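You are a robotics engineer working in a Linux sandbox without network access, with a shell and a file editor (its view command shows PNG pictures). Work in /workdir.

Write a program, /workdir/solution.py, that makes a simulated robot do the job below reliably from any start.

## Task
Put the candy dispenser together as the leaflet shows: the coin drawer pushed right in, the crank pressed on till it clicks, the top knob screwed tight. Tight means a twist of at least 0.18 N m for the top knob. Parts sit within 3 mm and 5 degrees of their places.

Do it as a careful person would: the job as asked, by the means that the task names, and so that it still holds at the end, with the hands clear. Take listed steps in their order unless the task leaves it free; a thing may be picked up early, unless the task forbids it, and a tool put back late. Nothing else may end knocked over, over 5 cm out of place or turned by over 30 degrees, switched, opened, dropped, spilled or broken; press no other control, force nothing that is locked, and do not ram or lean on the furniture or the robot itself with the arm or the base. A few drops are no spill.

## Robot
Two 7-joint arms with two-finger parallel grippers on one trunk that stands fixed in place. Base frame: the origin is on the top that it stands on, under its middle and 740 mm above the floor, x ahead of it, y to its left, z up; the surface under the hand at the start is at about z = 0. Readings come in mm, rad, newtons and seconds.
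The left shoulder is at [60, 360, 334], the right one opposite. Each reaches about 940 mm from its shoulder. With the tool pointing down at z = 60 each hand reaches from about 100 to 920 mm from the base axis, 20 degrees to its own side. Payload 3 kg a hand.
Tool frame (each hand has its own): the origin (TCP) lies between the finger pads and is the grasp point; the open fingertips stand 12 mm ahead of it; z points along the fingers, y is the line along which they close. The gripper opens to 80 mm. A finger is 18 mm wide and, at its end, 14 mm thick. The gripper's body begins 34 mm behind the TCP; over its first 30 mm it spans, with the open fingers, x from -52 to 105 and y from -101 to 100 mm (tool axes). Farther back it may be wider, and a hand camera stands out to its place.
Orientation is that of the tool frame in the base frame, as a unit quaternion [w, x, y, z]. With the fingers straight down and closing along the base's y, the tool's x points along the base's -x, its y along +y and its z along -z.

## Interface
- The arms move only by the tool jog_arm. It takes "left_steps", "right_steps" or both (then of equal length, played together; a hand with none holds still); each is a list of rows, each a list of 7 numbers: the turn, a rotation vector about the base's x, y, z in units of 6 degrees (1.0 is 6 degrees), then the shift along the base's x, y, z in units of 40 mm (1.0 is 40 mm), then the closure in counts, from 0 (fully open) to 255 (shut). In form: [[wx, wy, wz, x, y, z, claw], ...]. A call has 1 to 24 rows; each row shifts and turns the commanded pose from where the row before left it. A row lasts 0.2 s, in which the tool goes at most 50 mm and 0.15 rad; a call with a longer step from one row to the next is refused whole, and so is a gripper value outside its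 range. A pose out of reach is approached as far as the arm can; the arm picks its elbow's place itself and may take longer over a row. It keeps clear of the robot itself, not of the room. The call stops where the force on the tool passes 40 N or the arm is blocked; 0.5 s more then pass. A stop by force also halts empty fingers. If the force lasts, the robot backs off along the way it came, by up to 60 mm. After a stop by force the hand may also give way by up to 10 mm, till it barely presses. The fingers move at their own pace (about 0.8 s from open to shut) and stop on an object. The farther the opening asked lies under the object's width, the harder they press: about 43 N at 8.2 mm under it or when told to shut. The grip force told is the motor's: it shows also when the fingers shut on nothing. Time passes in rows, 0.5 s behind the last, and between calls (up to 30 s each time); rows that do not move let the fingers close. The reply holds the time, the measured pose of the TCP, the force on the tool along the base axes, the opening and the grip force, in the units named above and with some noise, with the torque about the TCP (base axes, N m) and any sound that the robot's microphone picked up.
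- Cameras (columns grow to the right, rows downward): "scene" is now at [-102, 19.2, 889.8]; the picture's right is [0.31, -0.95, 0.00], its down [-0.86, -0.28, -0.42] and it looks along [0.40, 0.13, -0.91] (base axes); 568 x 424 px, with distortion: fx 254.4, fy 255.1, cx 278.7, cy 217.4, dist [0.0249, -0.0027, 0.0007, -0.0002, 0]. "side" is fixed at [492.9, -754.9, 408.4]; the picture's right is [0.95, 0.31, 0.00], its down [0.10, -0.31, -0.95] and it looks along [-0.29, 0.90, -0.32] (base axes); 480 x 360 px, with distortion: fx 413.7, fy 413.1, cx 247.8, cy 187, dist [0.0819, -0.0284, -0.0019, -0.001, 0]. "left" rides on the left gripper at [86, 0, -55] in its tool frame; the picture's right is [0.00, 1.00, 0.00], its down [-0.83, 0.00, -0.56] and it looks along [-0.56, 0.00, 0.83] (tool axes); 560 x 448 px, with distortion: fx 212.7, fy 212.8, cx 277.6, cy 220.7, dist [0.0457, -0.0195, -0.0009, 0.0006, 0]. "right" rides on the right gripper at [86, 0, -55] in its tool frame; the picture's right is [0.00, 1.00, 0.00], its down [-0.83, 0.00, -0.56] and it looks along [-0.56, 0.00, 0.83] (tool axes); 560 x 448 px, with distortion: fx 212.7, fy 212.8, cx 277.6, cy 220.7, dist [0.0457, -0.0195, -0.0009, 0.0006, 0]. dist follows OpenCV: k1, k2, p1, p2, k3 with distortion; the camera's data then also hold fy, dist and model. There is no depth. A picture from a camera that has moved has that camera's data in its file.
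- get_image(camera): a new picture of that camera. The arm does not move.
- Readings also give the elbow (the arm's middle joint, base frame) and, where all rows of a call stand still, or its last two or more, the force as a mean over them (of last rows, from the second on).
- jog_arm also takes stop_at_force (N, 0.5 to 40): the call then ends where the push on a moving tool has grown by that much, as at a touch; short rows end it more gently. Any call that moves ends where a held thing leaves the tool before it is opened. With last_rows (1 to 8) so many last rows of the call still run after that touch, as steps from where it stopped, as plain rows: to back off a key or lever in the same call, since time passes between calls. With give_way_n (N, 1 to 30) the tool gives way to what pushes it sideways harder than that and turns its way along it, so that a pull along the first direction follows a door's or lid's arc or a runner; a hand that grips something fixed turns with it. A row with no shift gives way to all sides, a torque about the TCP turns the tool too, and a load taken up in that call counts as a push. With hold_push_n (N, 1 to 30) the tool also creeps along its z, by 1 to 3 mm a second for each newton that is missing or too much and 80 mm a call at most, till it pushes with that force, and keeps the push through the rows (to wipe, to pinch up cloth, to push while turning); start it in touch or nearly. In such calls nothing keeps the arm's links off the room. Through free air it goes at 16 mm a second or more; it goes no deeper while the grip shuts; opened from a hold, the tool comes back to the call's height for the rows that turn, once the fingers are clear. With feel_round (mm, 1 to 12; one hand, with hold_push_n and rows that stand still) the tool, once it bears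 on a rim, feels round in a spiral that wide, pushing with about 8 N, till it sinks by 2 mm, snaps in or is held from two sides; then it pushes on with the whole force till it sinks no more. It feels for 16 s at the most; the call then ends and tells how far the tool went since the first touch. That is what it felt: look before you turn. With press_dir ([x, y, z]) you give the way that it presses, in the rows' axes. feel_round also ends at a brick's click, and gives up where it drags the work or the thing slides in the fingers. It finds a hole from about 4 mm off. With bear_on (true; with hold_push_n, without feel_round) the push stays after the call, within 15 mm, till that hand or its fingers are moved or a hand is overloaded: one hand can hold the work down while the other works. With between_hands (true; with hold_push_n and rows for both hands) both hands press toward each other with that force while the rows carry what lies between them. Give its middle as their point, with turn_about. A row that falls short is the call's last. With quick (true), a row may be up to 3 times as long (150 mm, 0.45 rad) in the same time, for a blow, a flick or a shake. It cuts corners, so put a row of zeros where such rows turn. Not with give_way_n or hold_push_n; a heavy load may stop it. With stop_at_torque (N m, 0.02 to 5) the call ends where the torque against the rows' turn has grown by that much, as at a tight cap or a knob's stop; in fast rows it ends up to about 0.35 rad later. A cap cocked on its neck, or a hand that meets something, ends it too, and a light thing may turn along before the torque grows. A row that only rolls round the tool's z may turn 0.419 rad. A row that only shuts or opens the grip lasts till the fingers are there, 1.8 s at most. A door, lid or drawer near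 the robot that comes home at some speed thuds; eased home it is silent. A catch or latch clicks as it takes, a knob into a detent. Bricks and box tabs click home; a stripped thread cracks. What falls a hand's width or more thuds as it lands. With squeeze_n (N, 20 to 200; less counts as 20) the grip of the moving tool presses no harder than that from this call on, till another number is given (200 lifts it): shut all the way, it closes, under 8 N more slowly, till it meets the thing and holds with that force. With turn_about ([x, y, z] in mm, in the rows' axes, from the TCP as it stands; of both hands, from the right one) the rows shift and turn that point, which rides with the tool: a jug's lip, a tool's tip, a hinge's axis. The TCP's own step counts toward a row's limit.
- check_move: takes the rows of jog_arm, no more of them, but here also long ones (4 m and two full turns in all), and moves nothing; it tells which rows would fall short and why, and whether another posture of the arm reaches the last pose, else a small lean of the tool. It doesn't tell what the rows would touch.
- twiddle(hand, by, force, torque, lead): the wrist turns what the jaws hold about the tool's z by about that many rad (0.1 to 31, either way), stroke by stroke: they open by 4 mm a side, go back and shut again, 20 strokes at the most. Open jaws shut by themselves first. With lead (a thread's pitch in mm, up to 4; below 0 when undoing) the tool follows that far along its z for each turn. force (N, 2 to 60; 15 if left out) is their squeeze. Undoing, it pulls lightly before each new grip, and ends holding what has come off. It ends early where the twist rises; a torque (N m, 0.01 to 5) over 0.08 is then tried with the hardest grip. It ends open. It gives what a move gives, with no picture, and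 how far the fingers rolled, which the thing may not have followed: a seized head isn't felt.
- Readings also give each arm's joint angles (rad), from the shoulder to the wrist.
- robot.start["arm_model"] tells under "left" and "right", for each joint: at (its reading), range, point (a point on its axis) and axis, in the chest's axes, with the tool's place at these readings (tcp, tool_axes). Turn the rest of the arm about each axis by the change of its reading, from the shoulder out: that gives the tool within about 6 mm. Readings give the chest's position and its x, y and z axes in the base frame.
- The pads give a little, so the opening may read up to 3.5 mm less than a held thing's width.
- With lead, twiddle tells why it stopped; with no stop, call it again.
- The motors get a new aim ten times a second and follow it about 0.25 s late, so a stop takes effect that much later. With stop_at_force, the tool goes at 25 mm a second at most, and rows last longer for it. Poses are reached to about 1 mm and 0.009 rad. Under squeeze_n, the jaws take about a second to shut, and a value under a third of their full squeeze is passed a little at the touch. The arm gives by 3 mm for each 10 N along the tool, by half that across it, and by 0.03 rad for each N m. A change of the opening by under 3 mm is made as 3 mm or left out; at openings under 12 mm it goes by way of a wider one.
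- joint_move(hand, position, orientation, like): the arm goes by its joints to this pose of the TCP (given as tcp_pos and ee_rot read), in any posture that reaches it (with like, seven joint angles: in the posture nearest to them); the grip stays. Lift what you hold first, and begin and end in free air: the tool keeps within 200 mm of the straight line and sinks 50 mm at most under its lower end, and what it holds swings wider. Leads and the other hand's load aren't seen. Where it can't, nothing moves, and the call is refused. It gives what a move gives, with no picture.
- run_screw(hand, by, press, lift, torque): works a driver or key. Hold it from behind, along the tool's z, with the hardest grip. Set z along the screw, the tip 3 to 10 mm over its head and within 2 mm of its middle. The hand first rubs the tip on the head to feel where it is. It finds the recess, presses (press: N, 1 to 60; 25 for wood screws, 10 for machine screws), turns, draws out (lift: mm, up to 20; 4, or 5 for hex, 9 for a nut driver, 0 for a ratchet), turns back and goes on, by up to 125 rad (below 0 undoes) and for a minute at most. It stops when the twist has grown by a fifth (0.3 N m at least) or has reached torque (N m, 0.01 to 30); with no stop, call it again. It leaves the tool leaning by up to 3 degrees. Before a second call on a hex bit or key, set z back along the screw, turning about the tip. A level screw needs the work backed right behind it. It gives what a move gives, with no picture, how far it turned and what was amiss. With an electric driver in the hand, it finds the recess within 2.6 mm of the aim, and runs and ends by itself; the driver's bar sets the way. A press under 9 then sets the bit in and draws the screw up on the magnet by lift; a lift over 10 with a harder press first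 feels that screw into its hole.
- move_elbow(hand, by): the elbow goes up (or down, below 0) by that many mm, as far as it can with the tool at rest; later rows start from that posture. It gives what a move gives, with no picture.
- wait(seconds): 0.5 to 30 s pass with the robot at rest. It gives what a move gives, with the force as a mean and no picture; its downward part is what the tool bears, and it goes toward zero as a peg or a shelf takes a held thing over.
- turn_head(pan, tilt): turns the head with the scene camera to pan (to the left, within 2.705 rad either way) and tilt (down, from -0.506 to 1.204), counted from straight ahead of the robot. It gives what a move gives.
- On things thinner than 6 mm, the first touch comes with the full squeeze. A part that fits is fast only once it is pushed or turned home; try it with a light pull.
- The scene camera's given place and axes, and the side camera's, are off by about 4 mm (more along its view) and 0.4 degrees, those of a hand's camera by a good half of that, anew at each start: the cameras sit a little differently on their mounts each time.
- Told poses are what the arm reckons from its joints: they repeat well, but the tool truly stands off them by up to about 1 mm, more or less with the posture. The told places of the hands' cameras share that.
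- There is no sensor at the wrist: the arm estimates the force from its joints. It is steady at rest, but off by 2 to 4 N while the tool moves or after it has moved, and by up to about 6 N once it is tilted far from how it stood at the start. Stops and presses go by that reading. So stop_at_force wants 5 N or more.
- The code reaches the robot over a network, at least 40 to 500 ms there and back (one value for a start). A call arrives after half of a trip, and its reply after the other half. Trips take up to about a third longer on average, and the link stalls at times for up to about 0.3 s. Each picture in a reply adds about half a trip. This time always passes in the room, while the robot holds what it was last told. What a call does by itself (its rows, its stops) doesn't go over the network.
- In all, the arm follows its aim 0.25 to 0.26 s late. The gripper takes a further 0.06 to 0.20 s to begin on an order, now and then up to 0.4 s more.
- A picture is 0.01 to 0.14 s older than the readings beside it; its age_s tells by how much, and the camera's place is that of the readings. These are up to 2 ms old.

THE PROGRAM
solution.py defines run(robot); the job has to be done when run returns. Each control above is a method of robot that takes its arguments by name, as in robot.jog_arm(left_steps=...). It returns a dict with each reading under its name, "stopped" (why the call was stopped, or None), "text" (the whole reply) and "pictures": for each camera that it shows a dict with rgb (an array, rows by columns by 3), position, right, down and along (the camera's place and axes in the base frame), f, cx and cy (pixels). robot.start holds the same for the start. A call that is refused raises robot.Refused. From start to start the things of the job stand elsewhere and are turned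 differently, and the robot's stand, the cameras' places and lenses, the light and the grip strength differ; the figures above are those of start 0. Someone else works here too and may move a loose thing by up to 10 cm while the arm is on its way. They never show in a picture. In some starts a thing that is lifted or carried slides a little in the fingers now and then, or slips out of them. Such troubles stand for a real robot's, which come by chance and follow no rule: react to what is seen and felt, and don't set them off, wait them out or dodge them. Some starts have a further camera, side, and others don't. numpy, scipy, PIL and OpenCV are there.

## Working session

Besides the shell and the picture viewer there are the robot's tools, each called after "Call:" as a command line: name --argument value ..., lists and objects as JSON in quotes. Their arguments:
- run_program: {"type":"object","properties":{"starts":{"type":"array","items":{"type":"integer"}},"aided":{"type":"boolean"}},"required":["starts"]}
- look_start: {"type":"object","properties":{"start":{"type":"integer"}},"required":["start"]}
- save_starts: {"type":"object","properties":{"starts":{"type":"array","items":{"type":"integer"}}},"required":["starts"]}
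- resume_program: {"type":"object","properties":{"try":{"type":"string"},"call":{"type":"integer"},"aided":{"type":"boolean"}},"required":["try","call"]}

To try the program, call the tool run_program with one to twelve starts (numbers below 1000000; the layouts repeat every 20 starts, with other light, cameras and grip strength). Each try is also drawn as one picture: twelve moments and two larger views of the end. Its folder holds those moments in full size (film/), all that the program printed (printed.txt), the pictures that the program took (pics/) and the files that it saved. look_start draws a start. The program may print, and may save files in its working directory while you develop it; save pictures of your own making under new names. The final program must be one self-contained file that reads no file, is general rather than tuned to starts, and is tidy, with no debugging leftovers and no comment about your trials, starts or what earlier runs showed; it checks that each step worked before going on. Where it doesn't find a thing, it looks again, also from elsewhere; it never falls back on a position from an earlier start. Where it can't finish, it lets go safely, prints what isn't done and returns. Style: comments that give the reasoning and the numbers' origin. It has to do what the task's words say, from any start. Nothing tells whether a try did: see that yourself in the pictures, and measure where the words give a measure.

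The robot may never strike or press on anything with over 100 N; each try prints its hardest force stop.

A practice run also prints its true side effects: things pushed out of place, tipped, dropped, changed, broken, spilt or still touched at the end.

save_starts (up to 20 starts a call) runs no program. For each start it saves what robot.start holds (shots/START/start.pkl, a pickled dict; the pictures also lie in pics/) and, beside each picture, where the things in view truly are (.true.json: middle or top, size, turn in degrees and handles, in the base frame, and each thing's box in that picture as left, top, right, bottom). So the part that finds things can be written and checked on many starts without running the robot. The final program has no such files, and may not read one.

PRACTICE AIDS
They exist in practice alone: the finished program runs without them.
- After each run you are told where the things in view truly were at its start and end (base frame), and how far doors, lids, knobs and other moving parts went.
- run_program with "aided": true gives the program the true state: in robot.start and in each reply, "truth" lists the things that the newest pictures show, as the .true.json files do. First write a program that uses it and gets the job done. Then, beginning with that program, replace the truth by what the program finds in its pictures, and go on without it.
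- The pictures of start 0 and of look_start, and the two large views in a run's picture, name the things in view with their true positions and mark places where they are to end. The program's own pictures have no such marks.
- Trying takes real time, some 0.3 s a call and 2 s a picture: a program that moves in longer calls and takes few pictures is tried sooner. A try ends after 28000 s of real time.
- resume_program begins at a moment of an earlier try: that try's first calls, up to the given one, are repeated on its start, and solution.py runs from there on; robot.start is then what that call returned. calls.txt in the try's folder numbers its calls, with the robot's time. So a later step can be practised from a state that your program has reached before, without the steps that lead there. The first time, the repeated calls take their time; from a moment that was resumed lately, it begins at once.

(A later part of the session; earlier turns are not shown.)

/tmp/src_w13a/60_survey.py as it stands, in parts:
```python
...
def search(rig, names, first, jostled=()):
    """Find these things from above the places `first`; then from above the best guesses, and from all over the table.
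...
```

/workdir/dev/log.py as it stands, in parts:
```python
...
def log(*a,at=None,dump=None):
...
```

```bash
cd /workdir && cat > /tmp/st.py <<'E'
import glob,re,collections,os
takes=collections.Counter(); lost=collections.Counter(); slid=collections.Counter()
for d in sorted(glob.glob('runs/0[2-9]*')):
    if d[5:8] in('048','050','051','052','053','054','036','042','044','045','046','049'): continue
    f=d+'/log.txt' if os.path.exists(d+'/log.txt') else d+'/printed.txt'
    if not os.path.exists(f): continue
    cur=None
    for l in open(f):
        m=re.search(r' take (\w+) ',l)
        if m: cur=m.group(1); takes[cur]+=1
        if 'SETBACK it slipped' in l: lost[cur]+=1
        m=re.search(r'in hand (\w+) ([\d.]+) \(([\d.]+), \d+, array\(\[(.*?)\]\), array\(\[(.*?)\]\)\)',l)
        if m:
            p=[float(x) for x in m.group(4).split(',')]; r=[float(x) for x in m.group(5).split(',')]
            if max(abs(p[0]),abs(p[2]))>2.5 or abs(r[1])>4: slid[m.group(1)]+=1; print(d[5:],l[:150].strip())
for k in takes: print(k,takes[k],'lost',lost[k],'slid',slid[k])
E
python3 /tmp/st.py | cut -c1-170 | tail -70; sed -n '/^def globe_edges/,/^def /p;/^def fallen_globe_edges/,/^def /p;/^def tipped_globe/,/^def /p' src/25_shapes.py; grep -n "GLOBE" src/*.py | head
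```

```text
028_start116 479/ 89 v40 in hand gasket 6.50 (0.6, 122, array([ 2.8, -0.1,  1. ]), array([ 0. , -1.1, -0.4])) (0.72, 122, array([ 3.2, -0.3,  1.5]), array([-0.3,
037_start121 487/ 76 v42 in hand gasket 6.90 (0.99, 125, array([2.8, 0.1, 1.2]), array([ 0. , -0.3,  0.5])) (0.99, 125, array([2.5, 0.3, 2. ]), array([ 0.6, -0.4,
037_start122 540/ 86 v41 in hand gasket 6.50 (0.92, 124, array([ 2.6, -0.1,  0.6]), array([-0.1, -0.1, -0.5])) (0.95, 124, array([ 2. , -0.3,  1.2]), array([-0.4,
037_start123 775/144 v66 in hand dome 26.40 (0.8, 98, array([0.2, 0.1, 3.7]), array([-0.2,  0. , -0. ])) (0.82, 98, array([0.2, 0.1, 3.8]), array([-0.1,  0.2, -0.
043_start142 568/ 89 v43 in hand gasket 6.30 (0.9, 126, array([ 2.6, -0.1,  0.8]), array([-0.1, -0.3, -0.5])) (0.94, 127, array([ 2.3, -0.3,  1.6]), array([-0.7,
043_start146 549/ 87 v36 in hand gasket 5.60 (0.85, 124, array([ 2.8, -0.1,  2.3]), array([ 0.3,  0.4, -0.3])) (0.95, 123, array([ 2.5, -0.4,  2.9]), array([-0.1,
043_start148 568/123 v49 in hand gasket 5.30 (0.95, 124, array([ 1.8, -0.1,  2.6]), array([ 0.5,  0.6, -0. ])) (0.95, 124, array([ 1.8, -0.2,  2.6]), array([0.5,
047_start151 606/166 v47 in hand gasket 5.60 (0.9, 125, array([2.9, 0.1, 1. ]), array([-0. , -0.4,  0.4])) (0.93, 123, array([2.8, 0.3, 1.6]), array([ 0.5, -0.7,
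047_start151 791/187 v67 in hand globe 66.10 (0.44, 356, array([ 0.2, -0.1,  3. ]), array([ 0.1, -1.6,  0. ])) (0.4, 356, array([ 1.7, -0.1,  3.2]), array([-0. ,
047_start155 721/171 v48 in hand gasket 6.80 (0.95, 121, array([3.1, 0.1, 0.5]), array([0.1, 0.1, 0.6])) (0.97, 120, array([2.6, 0.3, 1.4]), array([ 0.9, -0.1,  0
047_start156 585/ 88 v42 in hand gasket 6.50 (0.72, 124, array([ 2.8, -0. ,  0.7]), array([-0.1, -0.5, -0.5])) (0.77, 124, array([ 2.5, -0.2,  1.2]), array([-0.4,
055_start159 1071/274 v67 in hand gasket 5.40 (0.96, 130, array([ 2.3, -0.2,  3.4]), array([ 0.4,  0.4, -0.3])) (0.96, 131, array([ 2.1, -0.3,  3.6]), array([ 0.2,
055_start160 586/115 v48 in hand gasket 5.50 (0.92, 130, array([2. , 0.1, 2.6]), array([-0.4, -0.1,  0.1])) (0.92, 129, array([2. , 0.2, 2.8]), array([-0.3, -0.2,
055_start163 450/103 v37 in hand guard 19.90 (0.57, 150, array([-5.1, -0. ,  2.5]), array([-0. ,  0.9, -0. ])) (0.79, 152, array([-5.3, -0.1,  2.3]), array([-4.9,
055_start163 508/107 v45 in hand gasket 6.20 (0.92, 126, array([ 2.9, -0.1,  1.1]), array([-0.1, -0. , -0.5])) (0.96, 126, array([ 2.7, -0.3,  1.9]), array([-0.6,
055_start164 576/116 v45 in hand gasket 6.30 (0.86, 125, array([2.8, 0. , 1.5]), array([ 0.1,  0.2, -0.4])) (0.87, 123, array([ 2.6, -0.2,  2.2]), array([-0.5,  0
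055_start165 709/148 v47 in hand gasket 6.20 (0.94, 126, array([ 2.6, -0.2,  1.1]), array([-0.1, -0.2, -0.5])) (0.98, 127, array([ 2.2, -0.4,  2. ]), array([-0.7,
055_start166 525/100 v41 in hand gasket 5.60 (0.97, 125, array([ 2.9, -0.2,  2.7]), array([ 0.3, -0.1, -0.4])) (0.98, 124, array([ 2.9, -0.3,  3.2]), array([-0.1,
055_start167 589/125 v45 in hand gasket 6.20 (0.85, 127, array([ 2.8, -0.1,  1.9]), array([ 0.1,  0.6, -0.5])) (0.88, 126, array([ 2.4, -0.3,  2.4]), array([-0.2,
drawer 88 lost 5 slid 0
crank 97 lost 5 slid 0
wheel 43 lost 1 slid 0
guard 36 lost 0 slid 1
gasket 38 lost 1 slid 16
globe 85 lost 7 slid 1
ring 34 lost 1 slid 0
dome 36 lost 1 slid 1
knob 60 lost 2 slid 0
def globe_edges(eye, up):
    """Clear plastic shows a dark outline, and pale rings where its neck and its foot are seen end on."""
    rings = [circle(radius, z, LIGHT, inner=inner)
             for radius, z, inner in ((32.8, 105.0, False), (30.4, 105.0, True), (43.9, 9.2, False), (37.0, 9.2, True))]
    return join([sphere_edges(eye, up), *rings])


GLOBE_COLLARS = join(circle(radius, z, colour, crease=False, inner=radius == radii[0], top=z == heights[1])
                     for radii, heights in (((30.4, 32.8), (98.5, 105.0)), ((37.0, 39.5), (0.0, 7.0)))
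                     for radius in radii for z in heights for colour in (LIGHT, ANY))


def fallen_globe_edges(eye, up):
def fallen_globe_edges(eye, up):
    """About the middle of its sphere. Seen from the side, its neck and its foot are faint and mostly pale bands."""
    eye = eye + GLOBE_MIDDLE
    return (sphere_edges(eye, up) + GLOBE_COLLARS.facing(eye)).placed(pose(-GLOBE_MIDDLE))


def tipped_globe(place, heading, tilt):
def tipped_globe(place, heading, tilt):
    """The pose of the globe while it lies on its sphere with the neck towards `heading`, or stands on its neck."""
    height, tilt = (60.0, tilt) if tilt < 165 * DEG else (57.8, math.pi)
    return pose([*place[:2], height], spin(heading) @ turn(tilt * ASIDE)) @ pose(-GLOBE_MIDDLE)


def ring_edges(eye, up):
src/25_shapes.py:17:GLOBE_MIDDLE, GLOBE_RADIUS = 47.2 * UP, 61.1
src/25_shapes.py:110:    sphere = ball(GLOBE_MIDDLE, GLOBE_RADIUS, eye, DARK)
src/25_shapes.py:121:GLOBE_COLLARS = join(circle(radius, z, colour, crease=False, inner=radius == radii[0], top=z == heights[1])
src/25_shapes.py:128:    eye = eye + GLOBE_MIDDLE
src/25_shapes.py:129:    return (sphere_edges(eye, up) + GLOBE_COLLARS.facing(eye)).placed(pose(-GLOBE_MIDDLE))
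src/25_shapes.py:135:    return pose([*place[:2], height], spin(heading) @ turn(tilt * ASIDE)) @ pose(-GLOBE_MIDDLE)
src/25_shapes.py:212:    "globe": Part("globe", globe_edges, [(*GLOBE_MIDDLE, GLOBE_RADIUS)], spins(24), pose(126.5 * UP)),
src/60_survey.py:154:    standing, lying = (best_fit(views, lambda eye, up: ball(np.zeros(3), GLOBE_RADIUS, eye, DARK), pose(middle + height * UP),
```

```bash
cd /workdir && for d in runs/055_*; do grep -H -B3 "SETBACK it slid\|SETBACK it stopped short\|SETBACK it is not where" $d/log.txt | sed 's/runs.055_start//; s/.log.txt//; s/array//g' | cut -c1-260; done
```

```text
158- 368/ 82 v31 base 0.89 502 | true-est [-1.5 -2.4 -0.1] yaw 0
158- 368/ 82 v31 rod [-0.  -1.1  0. ] 0.71 88
158- 368/ 82 v31 in hand guard 20.90 (0.59, 158, ([-0.7,  0. ,  0.9]), ([ 0.1, -1.4,  0.1])) (0.75, 156, ([-0.6, -0.1,  1.1]), ([ 4.2, -2. , -4. ])) | true-est [-0.6 -0.6 -0.3] yaw 7
158: 368/ 82 v31 SETBACK it slid in the fingers [d01]
--
158- 529/ 94 v51 in hand ring 5.80 (0.33, 109, ([ 0.4, -0.1,  0.5]), ([-0.1, -0.1, -0. ])) (0.35, 108, ([ 0.8, -0.5,  0.2]), ([-0.1,  0.2, -0.1])) | true-est [-0.4 -0.6  0.4]
158- 533/ 94 v52 in hand ring 5.80 (0.36, 109, ([ 0.1, -0.1,  0.1]), ([-0.2,  0.1, -0. ])) (0.35, 108, ([-0.3, -0.2, -0.4]), ([-0.8, -2.1,  0. ])) | true-est [ 0.1 -0.1  0.6]
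158- 538/ 94 v52 down 3.51 | true-est [ 0.5 -0.4  0.6]
158: 538/ 94 v52 SETBACK it stopped short of its seat [d02]
160- 331/ 98 v25 holder right lean -25 0.24
160- 341/ 98 v26 base 0.64 428 | true-est [-0.1 -0.3  0.1] yaw 0
160- 341/ 98 v26 in hand crank 45.20 (0.46, 56, ([0.7, 0.2, 0.8]), ([-0.3, -0. ,  0.3])) (0.77, 56, ([-2.8,  0.6,  6. ]), ([-0.3, -1. ,  0.3])) | true-est [ 0.1  0.5 -3. ] yaw 0
160: 341/ 98 v26 SETBACK it slid in the fingers [d01]
161- 674/106 v65 in hand dome 28.60 (0.69, 103, ([-0.7,  0. ,  0.3]), ([-0. , -0.1, -0. ])) (0.69, 103, ([-0.8,  0. ,  0.4]), ([-0. ,  0.2, -0. ])) | true-est [0.7 0.6 0.1]
161- 686/106 v65 threading 258.00 | true-est [ 0.  -0.3  0.2]
161- 690/106 v65 down 9.09 | true-est [-0.1  0.4 -0.1]
161: 690/106 v65 SETBACK it stopped short of its seat [d02]
162- 835/281 v59 base 0.87 519 | true-est [1.1 0.8 0. ] yaw -1
162- 835/281 v59 rod [0.1 0.5 0. ] 0.83 88
162- 835/281 v59 in hand guard 19.70 (0.71, 145, ([-2.5, -0.1,  0.1]), ([0.1, 0.9, 0.1])) (0.72, 145, ([-2.6, -0.2,  0. ]), ([ 3.1,  1.3, -2.8])) | true-est [ 1.8 -0.6 -0.5] yaw 7
162: 835/281 v59 SETBACK it slid in the fingers [d03]
163- 274/ 94 v23 holder left lean 0 2.41
163- 285/ 94 v24 base 0.66 347 | true-est [-0.8  0.5  0.9] yaw 0
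163- 285/ 94 v24 in hand crank 45.60 (0.24, 60, ([0.3, 0. , 0.5]), ([-0.1,  0. ,  0.1])) (0.66, 56, ([-3.8,  0.8,  0.7]), ([ 0.3, -7.5, -0.1])) | true-est [-0.3 -1.6  1. ] yaw -1
163: 285/ 94 v24 SETBACK it slid in the fingers [d03]
--
163- 450/103 v37 base 0.75 513 | true-est [ 0.8  0.4 -0. ] yaw 1
163- 450/103 v37 rod [ 0.5  0.  -0. ] 0.78 88
163- 450/103 v37 in hand guard 19.90 (0.57, 150, ([-5.1, -0. ,  2.5]), ([-0. ,  0.9, -0. ])) (0.79, 152, ([-5.3, -0.1,  2.3]), ([-4.9,  1.5,  4.6])) | true-est [ 0.8 -1.6 -4.6] yaw -7
163: 450/103 v37 SETBACK it slid in the fingers [d05]
--
163- 651/117 v63 in hand dome 27.40 (0.75, 101, ([-0.8, -0. ,  0.5]), ([ 0.1, -0. , -0. ])) (0.75, 101, ([-0.8, -0. ,  0.5]), ([ 0.1, -0.2,  0. ])) | true-est [0.2 0.6 0.2]
163- 658/117 v63 threading 258.00 | true-est [ 0.1 -0.6 -0.2]
163- 662/117 v63 down 9.12 | true-est [ 0.  -0.1  0.9]
163: 662/117 v63 SETBACK it stopped short of its seat [d06]
164- 262/ 81 v20 lying crank 0.03 62 | true-est [-58.1  54.9  -0. ] yaw 3
164- 262/ 81 v20 find globe 0.00 | true-est [191.   89.    0.5]
164- 262/ 82 v20 find crank 0.51 | true-est [-1.6  9.5 -0. ] yaw 53
164: 262/ 82 v20 SETBACK it is not where it was [d01]
165- 647/143 v39 base 0.89 518 | true-est [-0.8  1.1  0.3] yaw -0
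165- 647/143 v39 rod [ 0.   0.6 -0. ] 0.95 88
165- 647/144 v39 in hand guard 19.90 (0.65, 154, ([-0.9,  0. , -0.2]), ([0. , 0.4, 0. ])) (0.83, 153, ([-0.8,  0.1, -0.2]), ([ 4.1,  0.5, -3.6])) | true-est [1.3 0.3 1.1] yaw 6
165: 647/144 v39 SETBACK it slid in the fingers [d06]
166- 406/ 90 v27 base 0.85 561 | true-est [0.9 0.3 0.3] yaw 0
166- 406/ 90 v27 rod [-0.1 -0.   0. ] 0.87 88
166- 406/ 91 v27 in hand wheel 20.60 (0.61, 148, ([-0.4, -0.1,  0.8]), ([ 0. , -1.4,  0.1])) (0.65, 143, ([-0.4, -0.2,  0.9]), ([-0. , -1.7, -0. ])) | true-est [ 0.3 -0.7 -1.2] yaw 8
166: 406/ 91 v27 SETBACK it slid in the fingers [d01]
```

```bash
cd /workdir && for d in runs/03[4-9]_* runs/04[0-7]_* runs/055_*; do f=$d/log.txt; [ -f $f ] || f=$d/printed.txt; awk -v D=${d:5} '/ take /{t=$0; n=0} /lying/{l=$1} /SETBACK it slipped/{print D, t, "|| at", $1, "| prev:", p} {p=$0}' $f | cut -c1-200; done | grep globe; cat src/85_front.py src/87_stack.py
```

```text
034_start103   54/ 51 v4 take globe right lean 30 cost 0.56 || at 68/ | prev:   68/ 51 v6    > stopped in row 8 (right hand): the held thing left the tool; the commanded pose is now the measured one
034_start104  525/ 82 v43 take globe left lean 0 cost 0.13 || at 546/ | prev:  546/ 83 v45    > stopped (left hand): the held thing left the tool; the commanded pose is now the measured one
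037_start121  510/ 77 v44 take globe left lean 0 cost 0.91 || at 529/ | prev:  529/ 77 v46    > stopped in row 12 (left hand): the held thing left the tool; the commanded pose is now the measured one
047_start155  840/179 v58 take globe left lean 0 cost 0.20 || at 888/181 | prev:  888/181 v63    > stopped in row 8 (left hand): the held thing left the tool; the commanded pose is now the measured on
055_start160  612/117 v50 take globe left lean 0 cost 0.72 || at 627/117 | prev:  627/117 v52    > stopped in row 10 (left hand): the held thing left the tool; the commanded pose is now the measured o
055_start160  720/197 v60 take globe left lean 36 cost 25.53 || at 744/198 | prev:  744/198 v61    > stopped (left hand): the held thing left the tool; the commanded pose is now the measured one
055_start162  909/287 v69 take globe left lean 0 cost 0.50 || at 922/287 | prev:  922/287 v71    > stopped in row 12 (left hand): the held thing left the tool; the commanded pose is now the measured o


# ---------------------------------------------------------------------------
# The drawer and the crank
# ---------------------------------------------------------------------------

def come_before(rig, plan):
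    """Come down before the base's front to the third pose of the plan, with a look from the first and one from there."""
    arm, planned = plan.arm, rig.places["base"]
    arm.follow(plan.way[0], rest=2)
    move = measure_base(rig, [arm.past_load(arm.look())]) @ inverse(planned)
    arm.follow(move @ plan.way[1], rest=1)
    arm.advance(move @ plan.way[2], pace=BRISK, rest=2)
    view = arm.look()
    measure_base(rig, [arm.past_load(view)])
    return view


def hold_base(rig, work):
    """Press the base down by its rod with the other hand: alone, it slides at about 8 N."""
    plan = rig.begin(holding_plans(rig, work, rig.places["base"]))
    arm, (_, hover, tool) = plan.arm, plan.way
    log("holder", arm.name, "lean", round(math.asin(tool[2, 0]) / DEG), plan.cost)  #DBG
    arm.set_gap(ROD_OPENING)
    arm.follow(plan.way[0])
    if come_down(arm, tool, (hover - tool)[:3, 3]) > 3.0 or not arm.seize("base", 6.0):
        raise Trouble("the other hand did not get hold of the rod")
    arm.jog([arm.row()] * 8, hold_push_n=25.0, press_dir=[0.0, 0.0, -1.0], bear_on=True)


def clear_out(rig):
    """Take the hands away from the work. One that holds the base waits till the other is off the front."""
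    for arm in rig.arms:
        if arm.other.holds == "base" and arm.way_back and apart(arm.tool, arm.way_back[0])[0] < 70.0:
            arm.follow(arm.way_back.pop(0), pace=SLOW)
    for arm in sorted(rig.arms, key=lambda arm: -arm.tool[2, 3]):
        if arm.holds == "base":
            arm.relax(-UP)
            arm.holds = None
            arm.grip(ROD_OPENING)
        try:
            arm.back_off()
        except Trouble:   # where the robot will not go straight on, its joints may find a way
            if rig.reply["stopped"] or not rig.park(arm):
                raise
            arm.way_back = []


def insert_drawer(rig, arm):
    """Feed the drawer into its slot as far as the hand can go."""
    grip = seating_grips("drawer", None)[0]
    come_before(rig, rig.begin(seat_plans(rig, "drawer", rig.places["base"], arm.held, arm.gap, [arm])))
    waiting = [arm.tool] + arm.way_back

    # The slot leaves a millimetre. Gripped anew on the table before it, the drawer is level and at a known height.
    doorstep = rig.places["base"] @ route("drawer")[1]
    if come_down(arm, shifted(doorstep @ inverse(arm.held), 0.7 * UP)) > 20.0:
        raise Trouble("something lies before the base")
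    rig.places["drawer"], rig.missing["drawer"] = doorstep, doorstep[:3, 3]
    arm.release()
    view = arm.look()
    lying = measure_lying("drawer", [view], doorstep)
    log("doorstep", lying.support, (inverse(doorstep) @ lying.frame)[:3, 3], at=("drawer", lying.frame))  #DBG
    base = measure_base(rig, [view.past(load_balls("drawer", doorstep))])
    tool = doorstep @ pose((inverse(doorstep) @ lying.frame)[0, 3] * AHEAD) @ grip.tool
    arm.follow(shifted(tool, 5.0 * UP), pace=SLOW / 2)
    arm.settle(tool, pace=CREEP)
    shut_on(rig, arm, "drawer", grip, tool)

    # It is aimed at the middle of the slot's play, and where it catches, a little beside that.
    arm.follow(shifted(arm.tool, PARTS["drawer"].seat[2, 3] * UP), pace=SLOW / 2)
    for aside, rise in ((0.0, 0.7), (0.0, 0.7), (0.0, 1.4), (0.9, 0.7), (-0.9, 0.7), (0.0, 0.1)):
        before, deep = (base @ shifted(stop, [0.0, aside, rise]) @ inverse(arm.held) for stop in route("drawer")[2:])
        arm.settle(before)
        arm.way_back = [before] + waiting
        short = arm.creep(deep, pace=1.3)
        stood, base = base, measure_base(rig, [arm.past_load(arm.look())])
        log("deep", short, apart(stood, base)[0], arm.tool[2, 3] - tool[2, 3], at=("drawer", arm.tool @ arm.held))  #DBG
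        if short + apart(stood, base)[0] < 12.0:
            arm.release()
            rig.built.append("drawer")
            return arm.back_off()
    raise Trouble("it did not go into its slot")


def push_drawer(rig):
    """Push the drawer home with the shut fingertips, and measure how far it went."""
    start, end = pushing_tool(rig.places["base"], 40.0), pushing_tool(rig.places["base"], 0.0)
    plan = rig.begin(rig.plans([[overhead(start), overhead(start), start, end]], gap=0.0, load=NO_LOAD,
                               blocks=rig.blocks(("base",)), tall=rig.base_blocks(rig.places["base"])))
    arm = plan.arm
    arm.set_gap(0.0)
    come_before(rig, plan)
    if rig.setbacks:
        hold_base(rig, plan)
    arm.settle(pushing_tool(rig.places["base"], 36.0))
    arm.way_back.insert(0, arm.tool)
    # Pushed 5 mm too far, the base yields: it slides, and the drawer is sure to be at its stop.
    arm.creep(pushing_tool(rig.places["base"], -5.0), force=30.0 if rig.setbacks else 15.0)
    base = measure_base(rig, [arm.look()])
    out = (arm.tool - pushing_tool(base, 0.0))[:3, 3] @ base[:3, 0]
    log("out", out, arm.force, at=("drawer", base @ PARTS["drawer"].seat))  #DBG
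    clear_out(rig)
    if abs(out) > 2.5:
        raise Trouble("it did not go right in")


def press_crank(rig, arm):
    """Press the crank onto its pin till it clicks, while the other hand holds the base."""
    plan = rig.begin(seat_plans(rig, "crank", rig.places["base"], arm.held, arm.gap, [arm]))
    come_before(rig, plan)
    hold_base(rig, plan)
    view = arm.look()
    base = measure_base(rig, [arm.past_load(view)])
    check_grip(arm, view)
    before, seat = (base @ stop @ plan.twin @ inverse(arm.held) for stop in route("crank")[1:])
    inward = -base[:3, 0]
    arm.settle(before)
    arm.way_back.insert(0, before)
    rig.sounds = ""
    # The catch is met 1.2 mm short of home; a touch long before that is the pin's end.
    short = arm.creep(shifted(seat, 3.0 * inward), force=8.0, pace=1.0) - 3.0
    log("on pin", short, at=("crank", arm.tool @ arm.held))  #DBG
    if short > 4.5:
        arm.jog([arm.row()] * 8, hold_push_n=12.0, feel_round=4.0, press_dir=inward.tolist())
        short = (seat - arm.tool)[:3, 3] @ inward
        log("felt round", short, at=("crank", arm.tool @ arm.held))  #DBG
    for force in (14.0, 22.0, 30.0, 38.0):
        if short < 4.5 and not rig.clicked():
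            arm.feel((4.0 + 0.3 * force) * inward, force, pace=0.7)   # the arm gives by 0.3 mm a newton
            log("push", force, rig.clicked())  #DBG
    if not rig.clicked():
        raise Trouble("it did not click")
    arm.relax(inward)
    arm.release()
    rig.built.append("crank")
    arm.way_back[0] = shifted(arm.tool, -40.0 * inward)
    clear_out(rig)


# ---------------------------------------------------------------------------
# The parts that go over the rod
# ---------------------------------------------------------------------------

THREAD_START = 264.5   # the knob's height when it is set on; tight, it is 5.5 turns lower


def sight_rod(rig, arm, plan):
    """Look at the base and the held part from both lookouts. Gives the base's frame, moved to where the rod's end is."""
    views = []
    for lookout in plan.way[1:3]:
        arm.follow(lookout, pace=BRISK, rest=2)
        views.append(arm.look())
    clear = [arm.past_load(view) for view in views]
    base = measure_base(rig, clear)
    bottom = 260.0 if "dome" in rig.built else 232.0
    rod = fit(clear, lambda eye, up: rod_edges(eye, up, bottom), base, [1.5, 1.5, 0.0, 0.0, 0.0, 0.0], (4, 2.5, 1.5, 1.5))
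    log("rod", (rod.frame - base)[:3, 3], rod.support, rod.count)  #DBG
    check_grip(arm, views[-1])
    return rod.frame if rod.support > 0.3 else base


def sight_seat(rig, view, base):
    """The base's frame, moved to the middle of the guard and then of the gasket, which show best from close by."""
    for name in ("guard", "gasket"):
        if name in rig.built:
            seat = base @ PARTS[name].seat
            found = fit([view], PARTS[name].edges, seat, [2.0, 2.0, 0.3, 0.0, 0.0, 0.2 * (name == "guard")])
            log("seat", name, (found.frame - seat)[:3, 3], found.support, at=(name, found.frame))  #DBG
            if found.support > 0.3:
                base = shifted(base, (found.frame - seat)[:3, 3] * [1.0, 1.0, 0.0])
    return base


def turn_back(arm, seat):
    """A hub rolls between the pads on its way down the rod. Turn the part's holes back to where they belong."""
    for _ in range(3):
        error = wrap(bearing(seat[:3, 0]) - bearing((arm.tool @ measure_held(arm, arm.look()))[:3, 0]), 120 * DEG)
        log("rolled", error / DEG)  #DBG
        if abs(error) < 1.5 * DEG:
            return
        arm.jog(arm.rows(pose(), pose(rotation=spin(np.clip(error, -0.2, 0.2))), SLOW) + [arm.row()] * 2)


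def stack(rig, arm):
    """Bring the part down over the rod, and let it go."""
    name = arm.holds
    plan = rig.begin(seat_plans(rig, name, rig.places["base"], arm.held, arm.gap, [arm]))
    base = sight_rod(rig, arm, plan)
    seat = PARTS[name].seat @ plan.twin
    last = THREAD_START if name == "knob" else seat[2, 3] + LET_GO[name]

    def tool_at(height):
        return shifted(base @ seat, (height - seat[2, 3]) * UP) @ inverse(arm.held)

    arm.follow(tool_at(ROD_TOP + 20.0), pace=BRISK)
    if name in THREADED:
        arm.settle(tool_at(ROD_TOP + 4.0))
        height = ROD_TOP - 10.0 + arm.creep(tool_at(ROD_TOP - 10.0), pace=1.0)
        log("threading", height, at=(name, arm.tool @ arm.held))  #DBG
        # The knob stops on the thread 3.5 mm down; after a touch, heights read 1 to 2.7 mm too high.
        if height > (ROD_TOP if name == "knob" else ROD_TOP - 4.0):
            raise Trouble("its bore missed the rod")
        short = 0.0 if name == "knob" else arm.creep(tool_at(last), force=8.0, pace=2.0 if name == "dome" else 4.0)
    else:
        arm.follow(tool_at(last + 20.0), pace=1.5 * SLOW, rest=2)
        view = arm.look()
        if name != "ring":
            base = sight_seat(rig, arm.past_load(view) if name == "gasket" else view, base)
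        check_grip(arm, view)
        arm.settle(tool_at(last + 10.0))
        short = arm.creep(tool_at(last))
        if name == "globe" and short > 2.0:   # its foot has met the gasket, in which it has 1.4 mm of play
            arm.jog([arm.row()] * 8, hold_push_n=8.0, feel_round=3.0, press_dir=(-UP).tolist())
            arm.relax(-UP)
            short = (arm.tool - tool_at(last))[2, 3]
            log("felt round", short, at=(name, arm.tool @ arm.held))  #DBG
    log("down", short, at=(name, arm.tool @ arm.held))  #DBG
    if name in ("wheel", "guard"):   # these two slide the rest of the way by themselves
        turn_back(arm, base @ seat)
    elif short > 3.0:
        raise Trouble("it stopped short of its seat")
    let_go = arm.tool
    arm.release()
    rig.missing[name] = base[:3, 3]
    arm.follow(shifted(let_go, 65.0 * UP), pace=BRISK, rest=2, gently=16.0)
    if not sits(rig, name, arm.look()):
        if name not in ("wheel", "guard") and come_down(arm, let_go) < 3.0 and arm.seize(name, arm.width):
            del rig.missing[name]
        raise Trouble("it does not sit on its seat")
    rig.built.append(name)
    del rig.missing[name]
    arm.back_off()


def red_share(view, frame, points, z):
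    """How much of these points, at that height in the frame, shows red; all of it if none shows."""
    points = carry(frame, np.column_stack([points, np.full(len(points), z)]))
    pixels = view.pixels(points[~view.hidden(points)])
    log("red", view.sample(pixels[None], colour_kinds(view)["red"]).mean())  #DBG
    return view.sample(pixels[None], colour_kinds(view)["red"]).mean() if len(pixels) else 1.0


def sits(rig, name, view, tight=False):
    """Whether the part shows on its seat. The fit is good to 3 mm; where the part is absent, its support stays under 0.17."""
    seat = rig.places["base"] @ (pose(THREAD_START * UP) if name == "knob" and not tight else PARTS[name].seat)
    # The gasket's edges look like those of its empty groove and the knob's like the dome's hub, but those are red.
    if name == "gasket":
        return red_share(view, seat, hoops(44.5), 9.4) < 0.2
    if name == "knob" and red_share(view, seat, hoops(3, 6, 9), 23.0) > 0.4:
        return False
    found = fit([view], PARTS[name].raised_edges, seat, [1.5, 1.5, 3.0, 0.03, 0.03, 0.2 * (name in ("wheel", "guard"))])
    change = inverse(seat) @ found.frame
    log("seated", name, change[:3, 3], turn_vector(change[:3, :3]) / DEG, found.support, found.count, at=(name, seat))  #DBG
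    return found.support > 0.2 and np.abs(change[:3, 3]).max() < 4.5 and tilt_of(change) < 5 * DEG


def twist(rig, arm, by, torque):
    """Turn the knob down by so many rad; tells whether that torque was reached first."""
    rig.call("twiddle", hand=arm.name, by=by, force=40.0, torque=torque, lead=1.0)
    log("twiddle", torque, rig.reply["fingers rolled"], rig.reply["stopped"], arm.tool[:3, 3], at=("knob", rig.places["base"] @ PARTS["knob"].seat))  #DBG
    if "hold nothing" in (rig.reply["stopped"] or ""):
        rig.built.remove("knob")
        rig.missing["knob"] = rig.places["base"][:3, 3]
        raise Trouble("the knob is not on the rod")
    return "rose to the torque" in (rig.reply["stopped"] or "")


def tighten_knob(rig):
    """Screw the knob down, and twist it well past the torque that is asked for."""
    put_on(rig, "knob")
    grip = seating_grips("knob", None)[0]
    plan = rig.begin(seat_plans(rig, "knob", rig.places["base"], inverse(grip.tool), grip.width))
    arm = plan.arm
    arm.set_gap(grip.width + 18.0)
    arm.follow(plan.way[0], rest=2)
    base = measure_base(rig, [arm.look()])
    # Halfway down the thread, the pads have its head between them however far it has been turned.
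    if come_down(arm, base @ shifted(PARTS["knob"].seat, 2.7 * UP) @ plan.twin @ grip.tool) > 3.0:
        raise Trouble("a finger met something on the way down")
    # It takes about 38 rad. The hand follows the thread, so after 48 it is set to the knob's height again.
    # A weak grip slips short of 0.32 N m; it is then enough that 0.21 is met again at once.
    tight = any(twist(rig, arm, 12.0, 0.21) for _ in range(4)) and (twist(rig, arm, 1.0, 0.32) or twist(rig, arm, 1.0, 0.21))
    arm.grip(grip.width + 18.0)
    arm.follow(shifted(arm.tool, 50.0 * UP), pace=BRISK, rest=2, gently=16.0)
    arm.way_back = []
    if not (tight and sits(rig, "knob", arm.look(), tight=True)):
        raise Trouble("the knob is not down and tight")
    arm.back_off()
    rig.park(arm)
```

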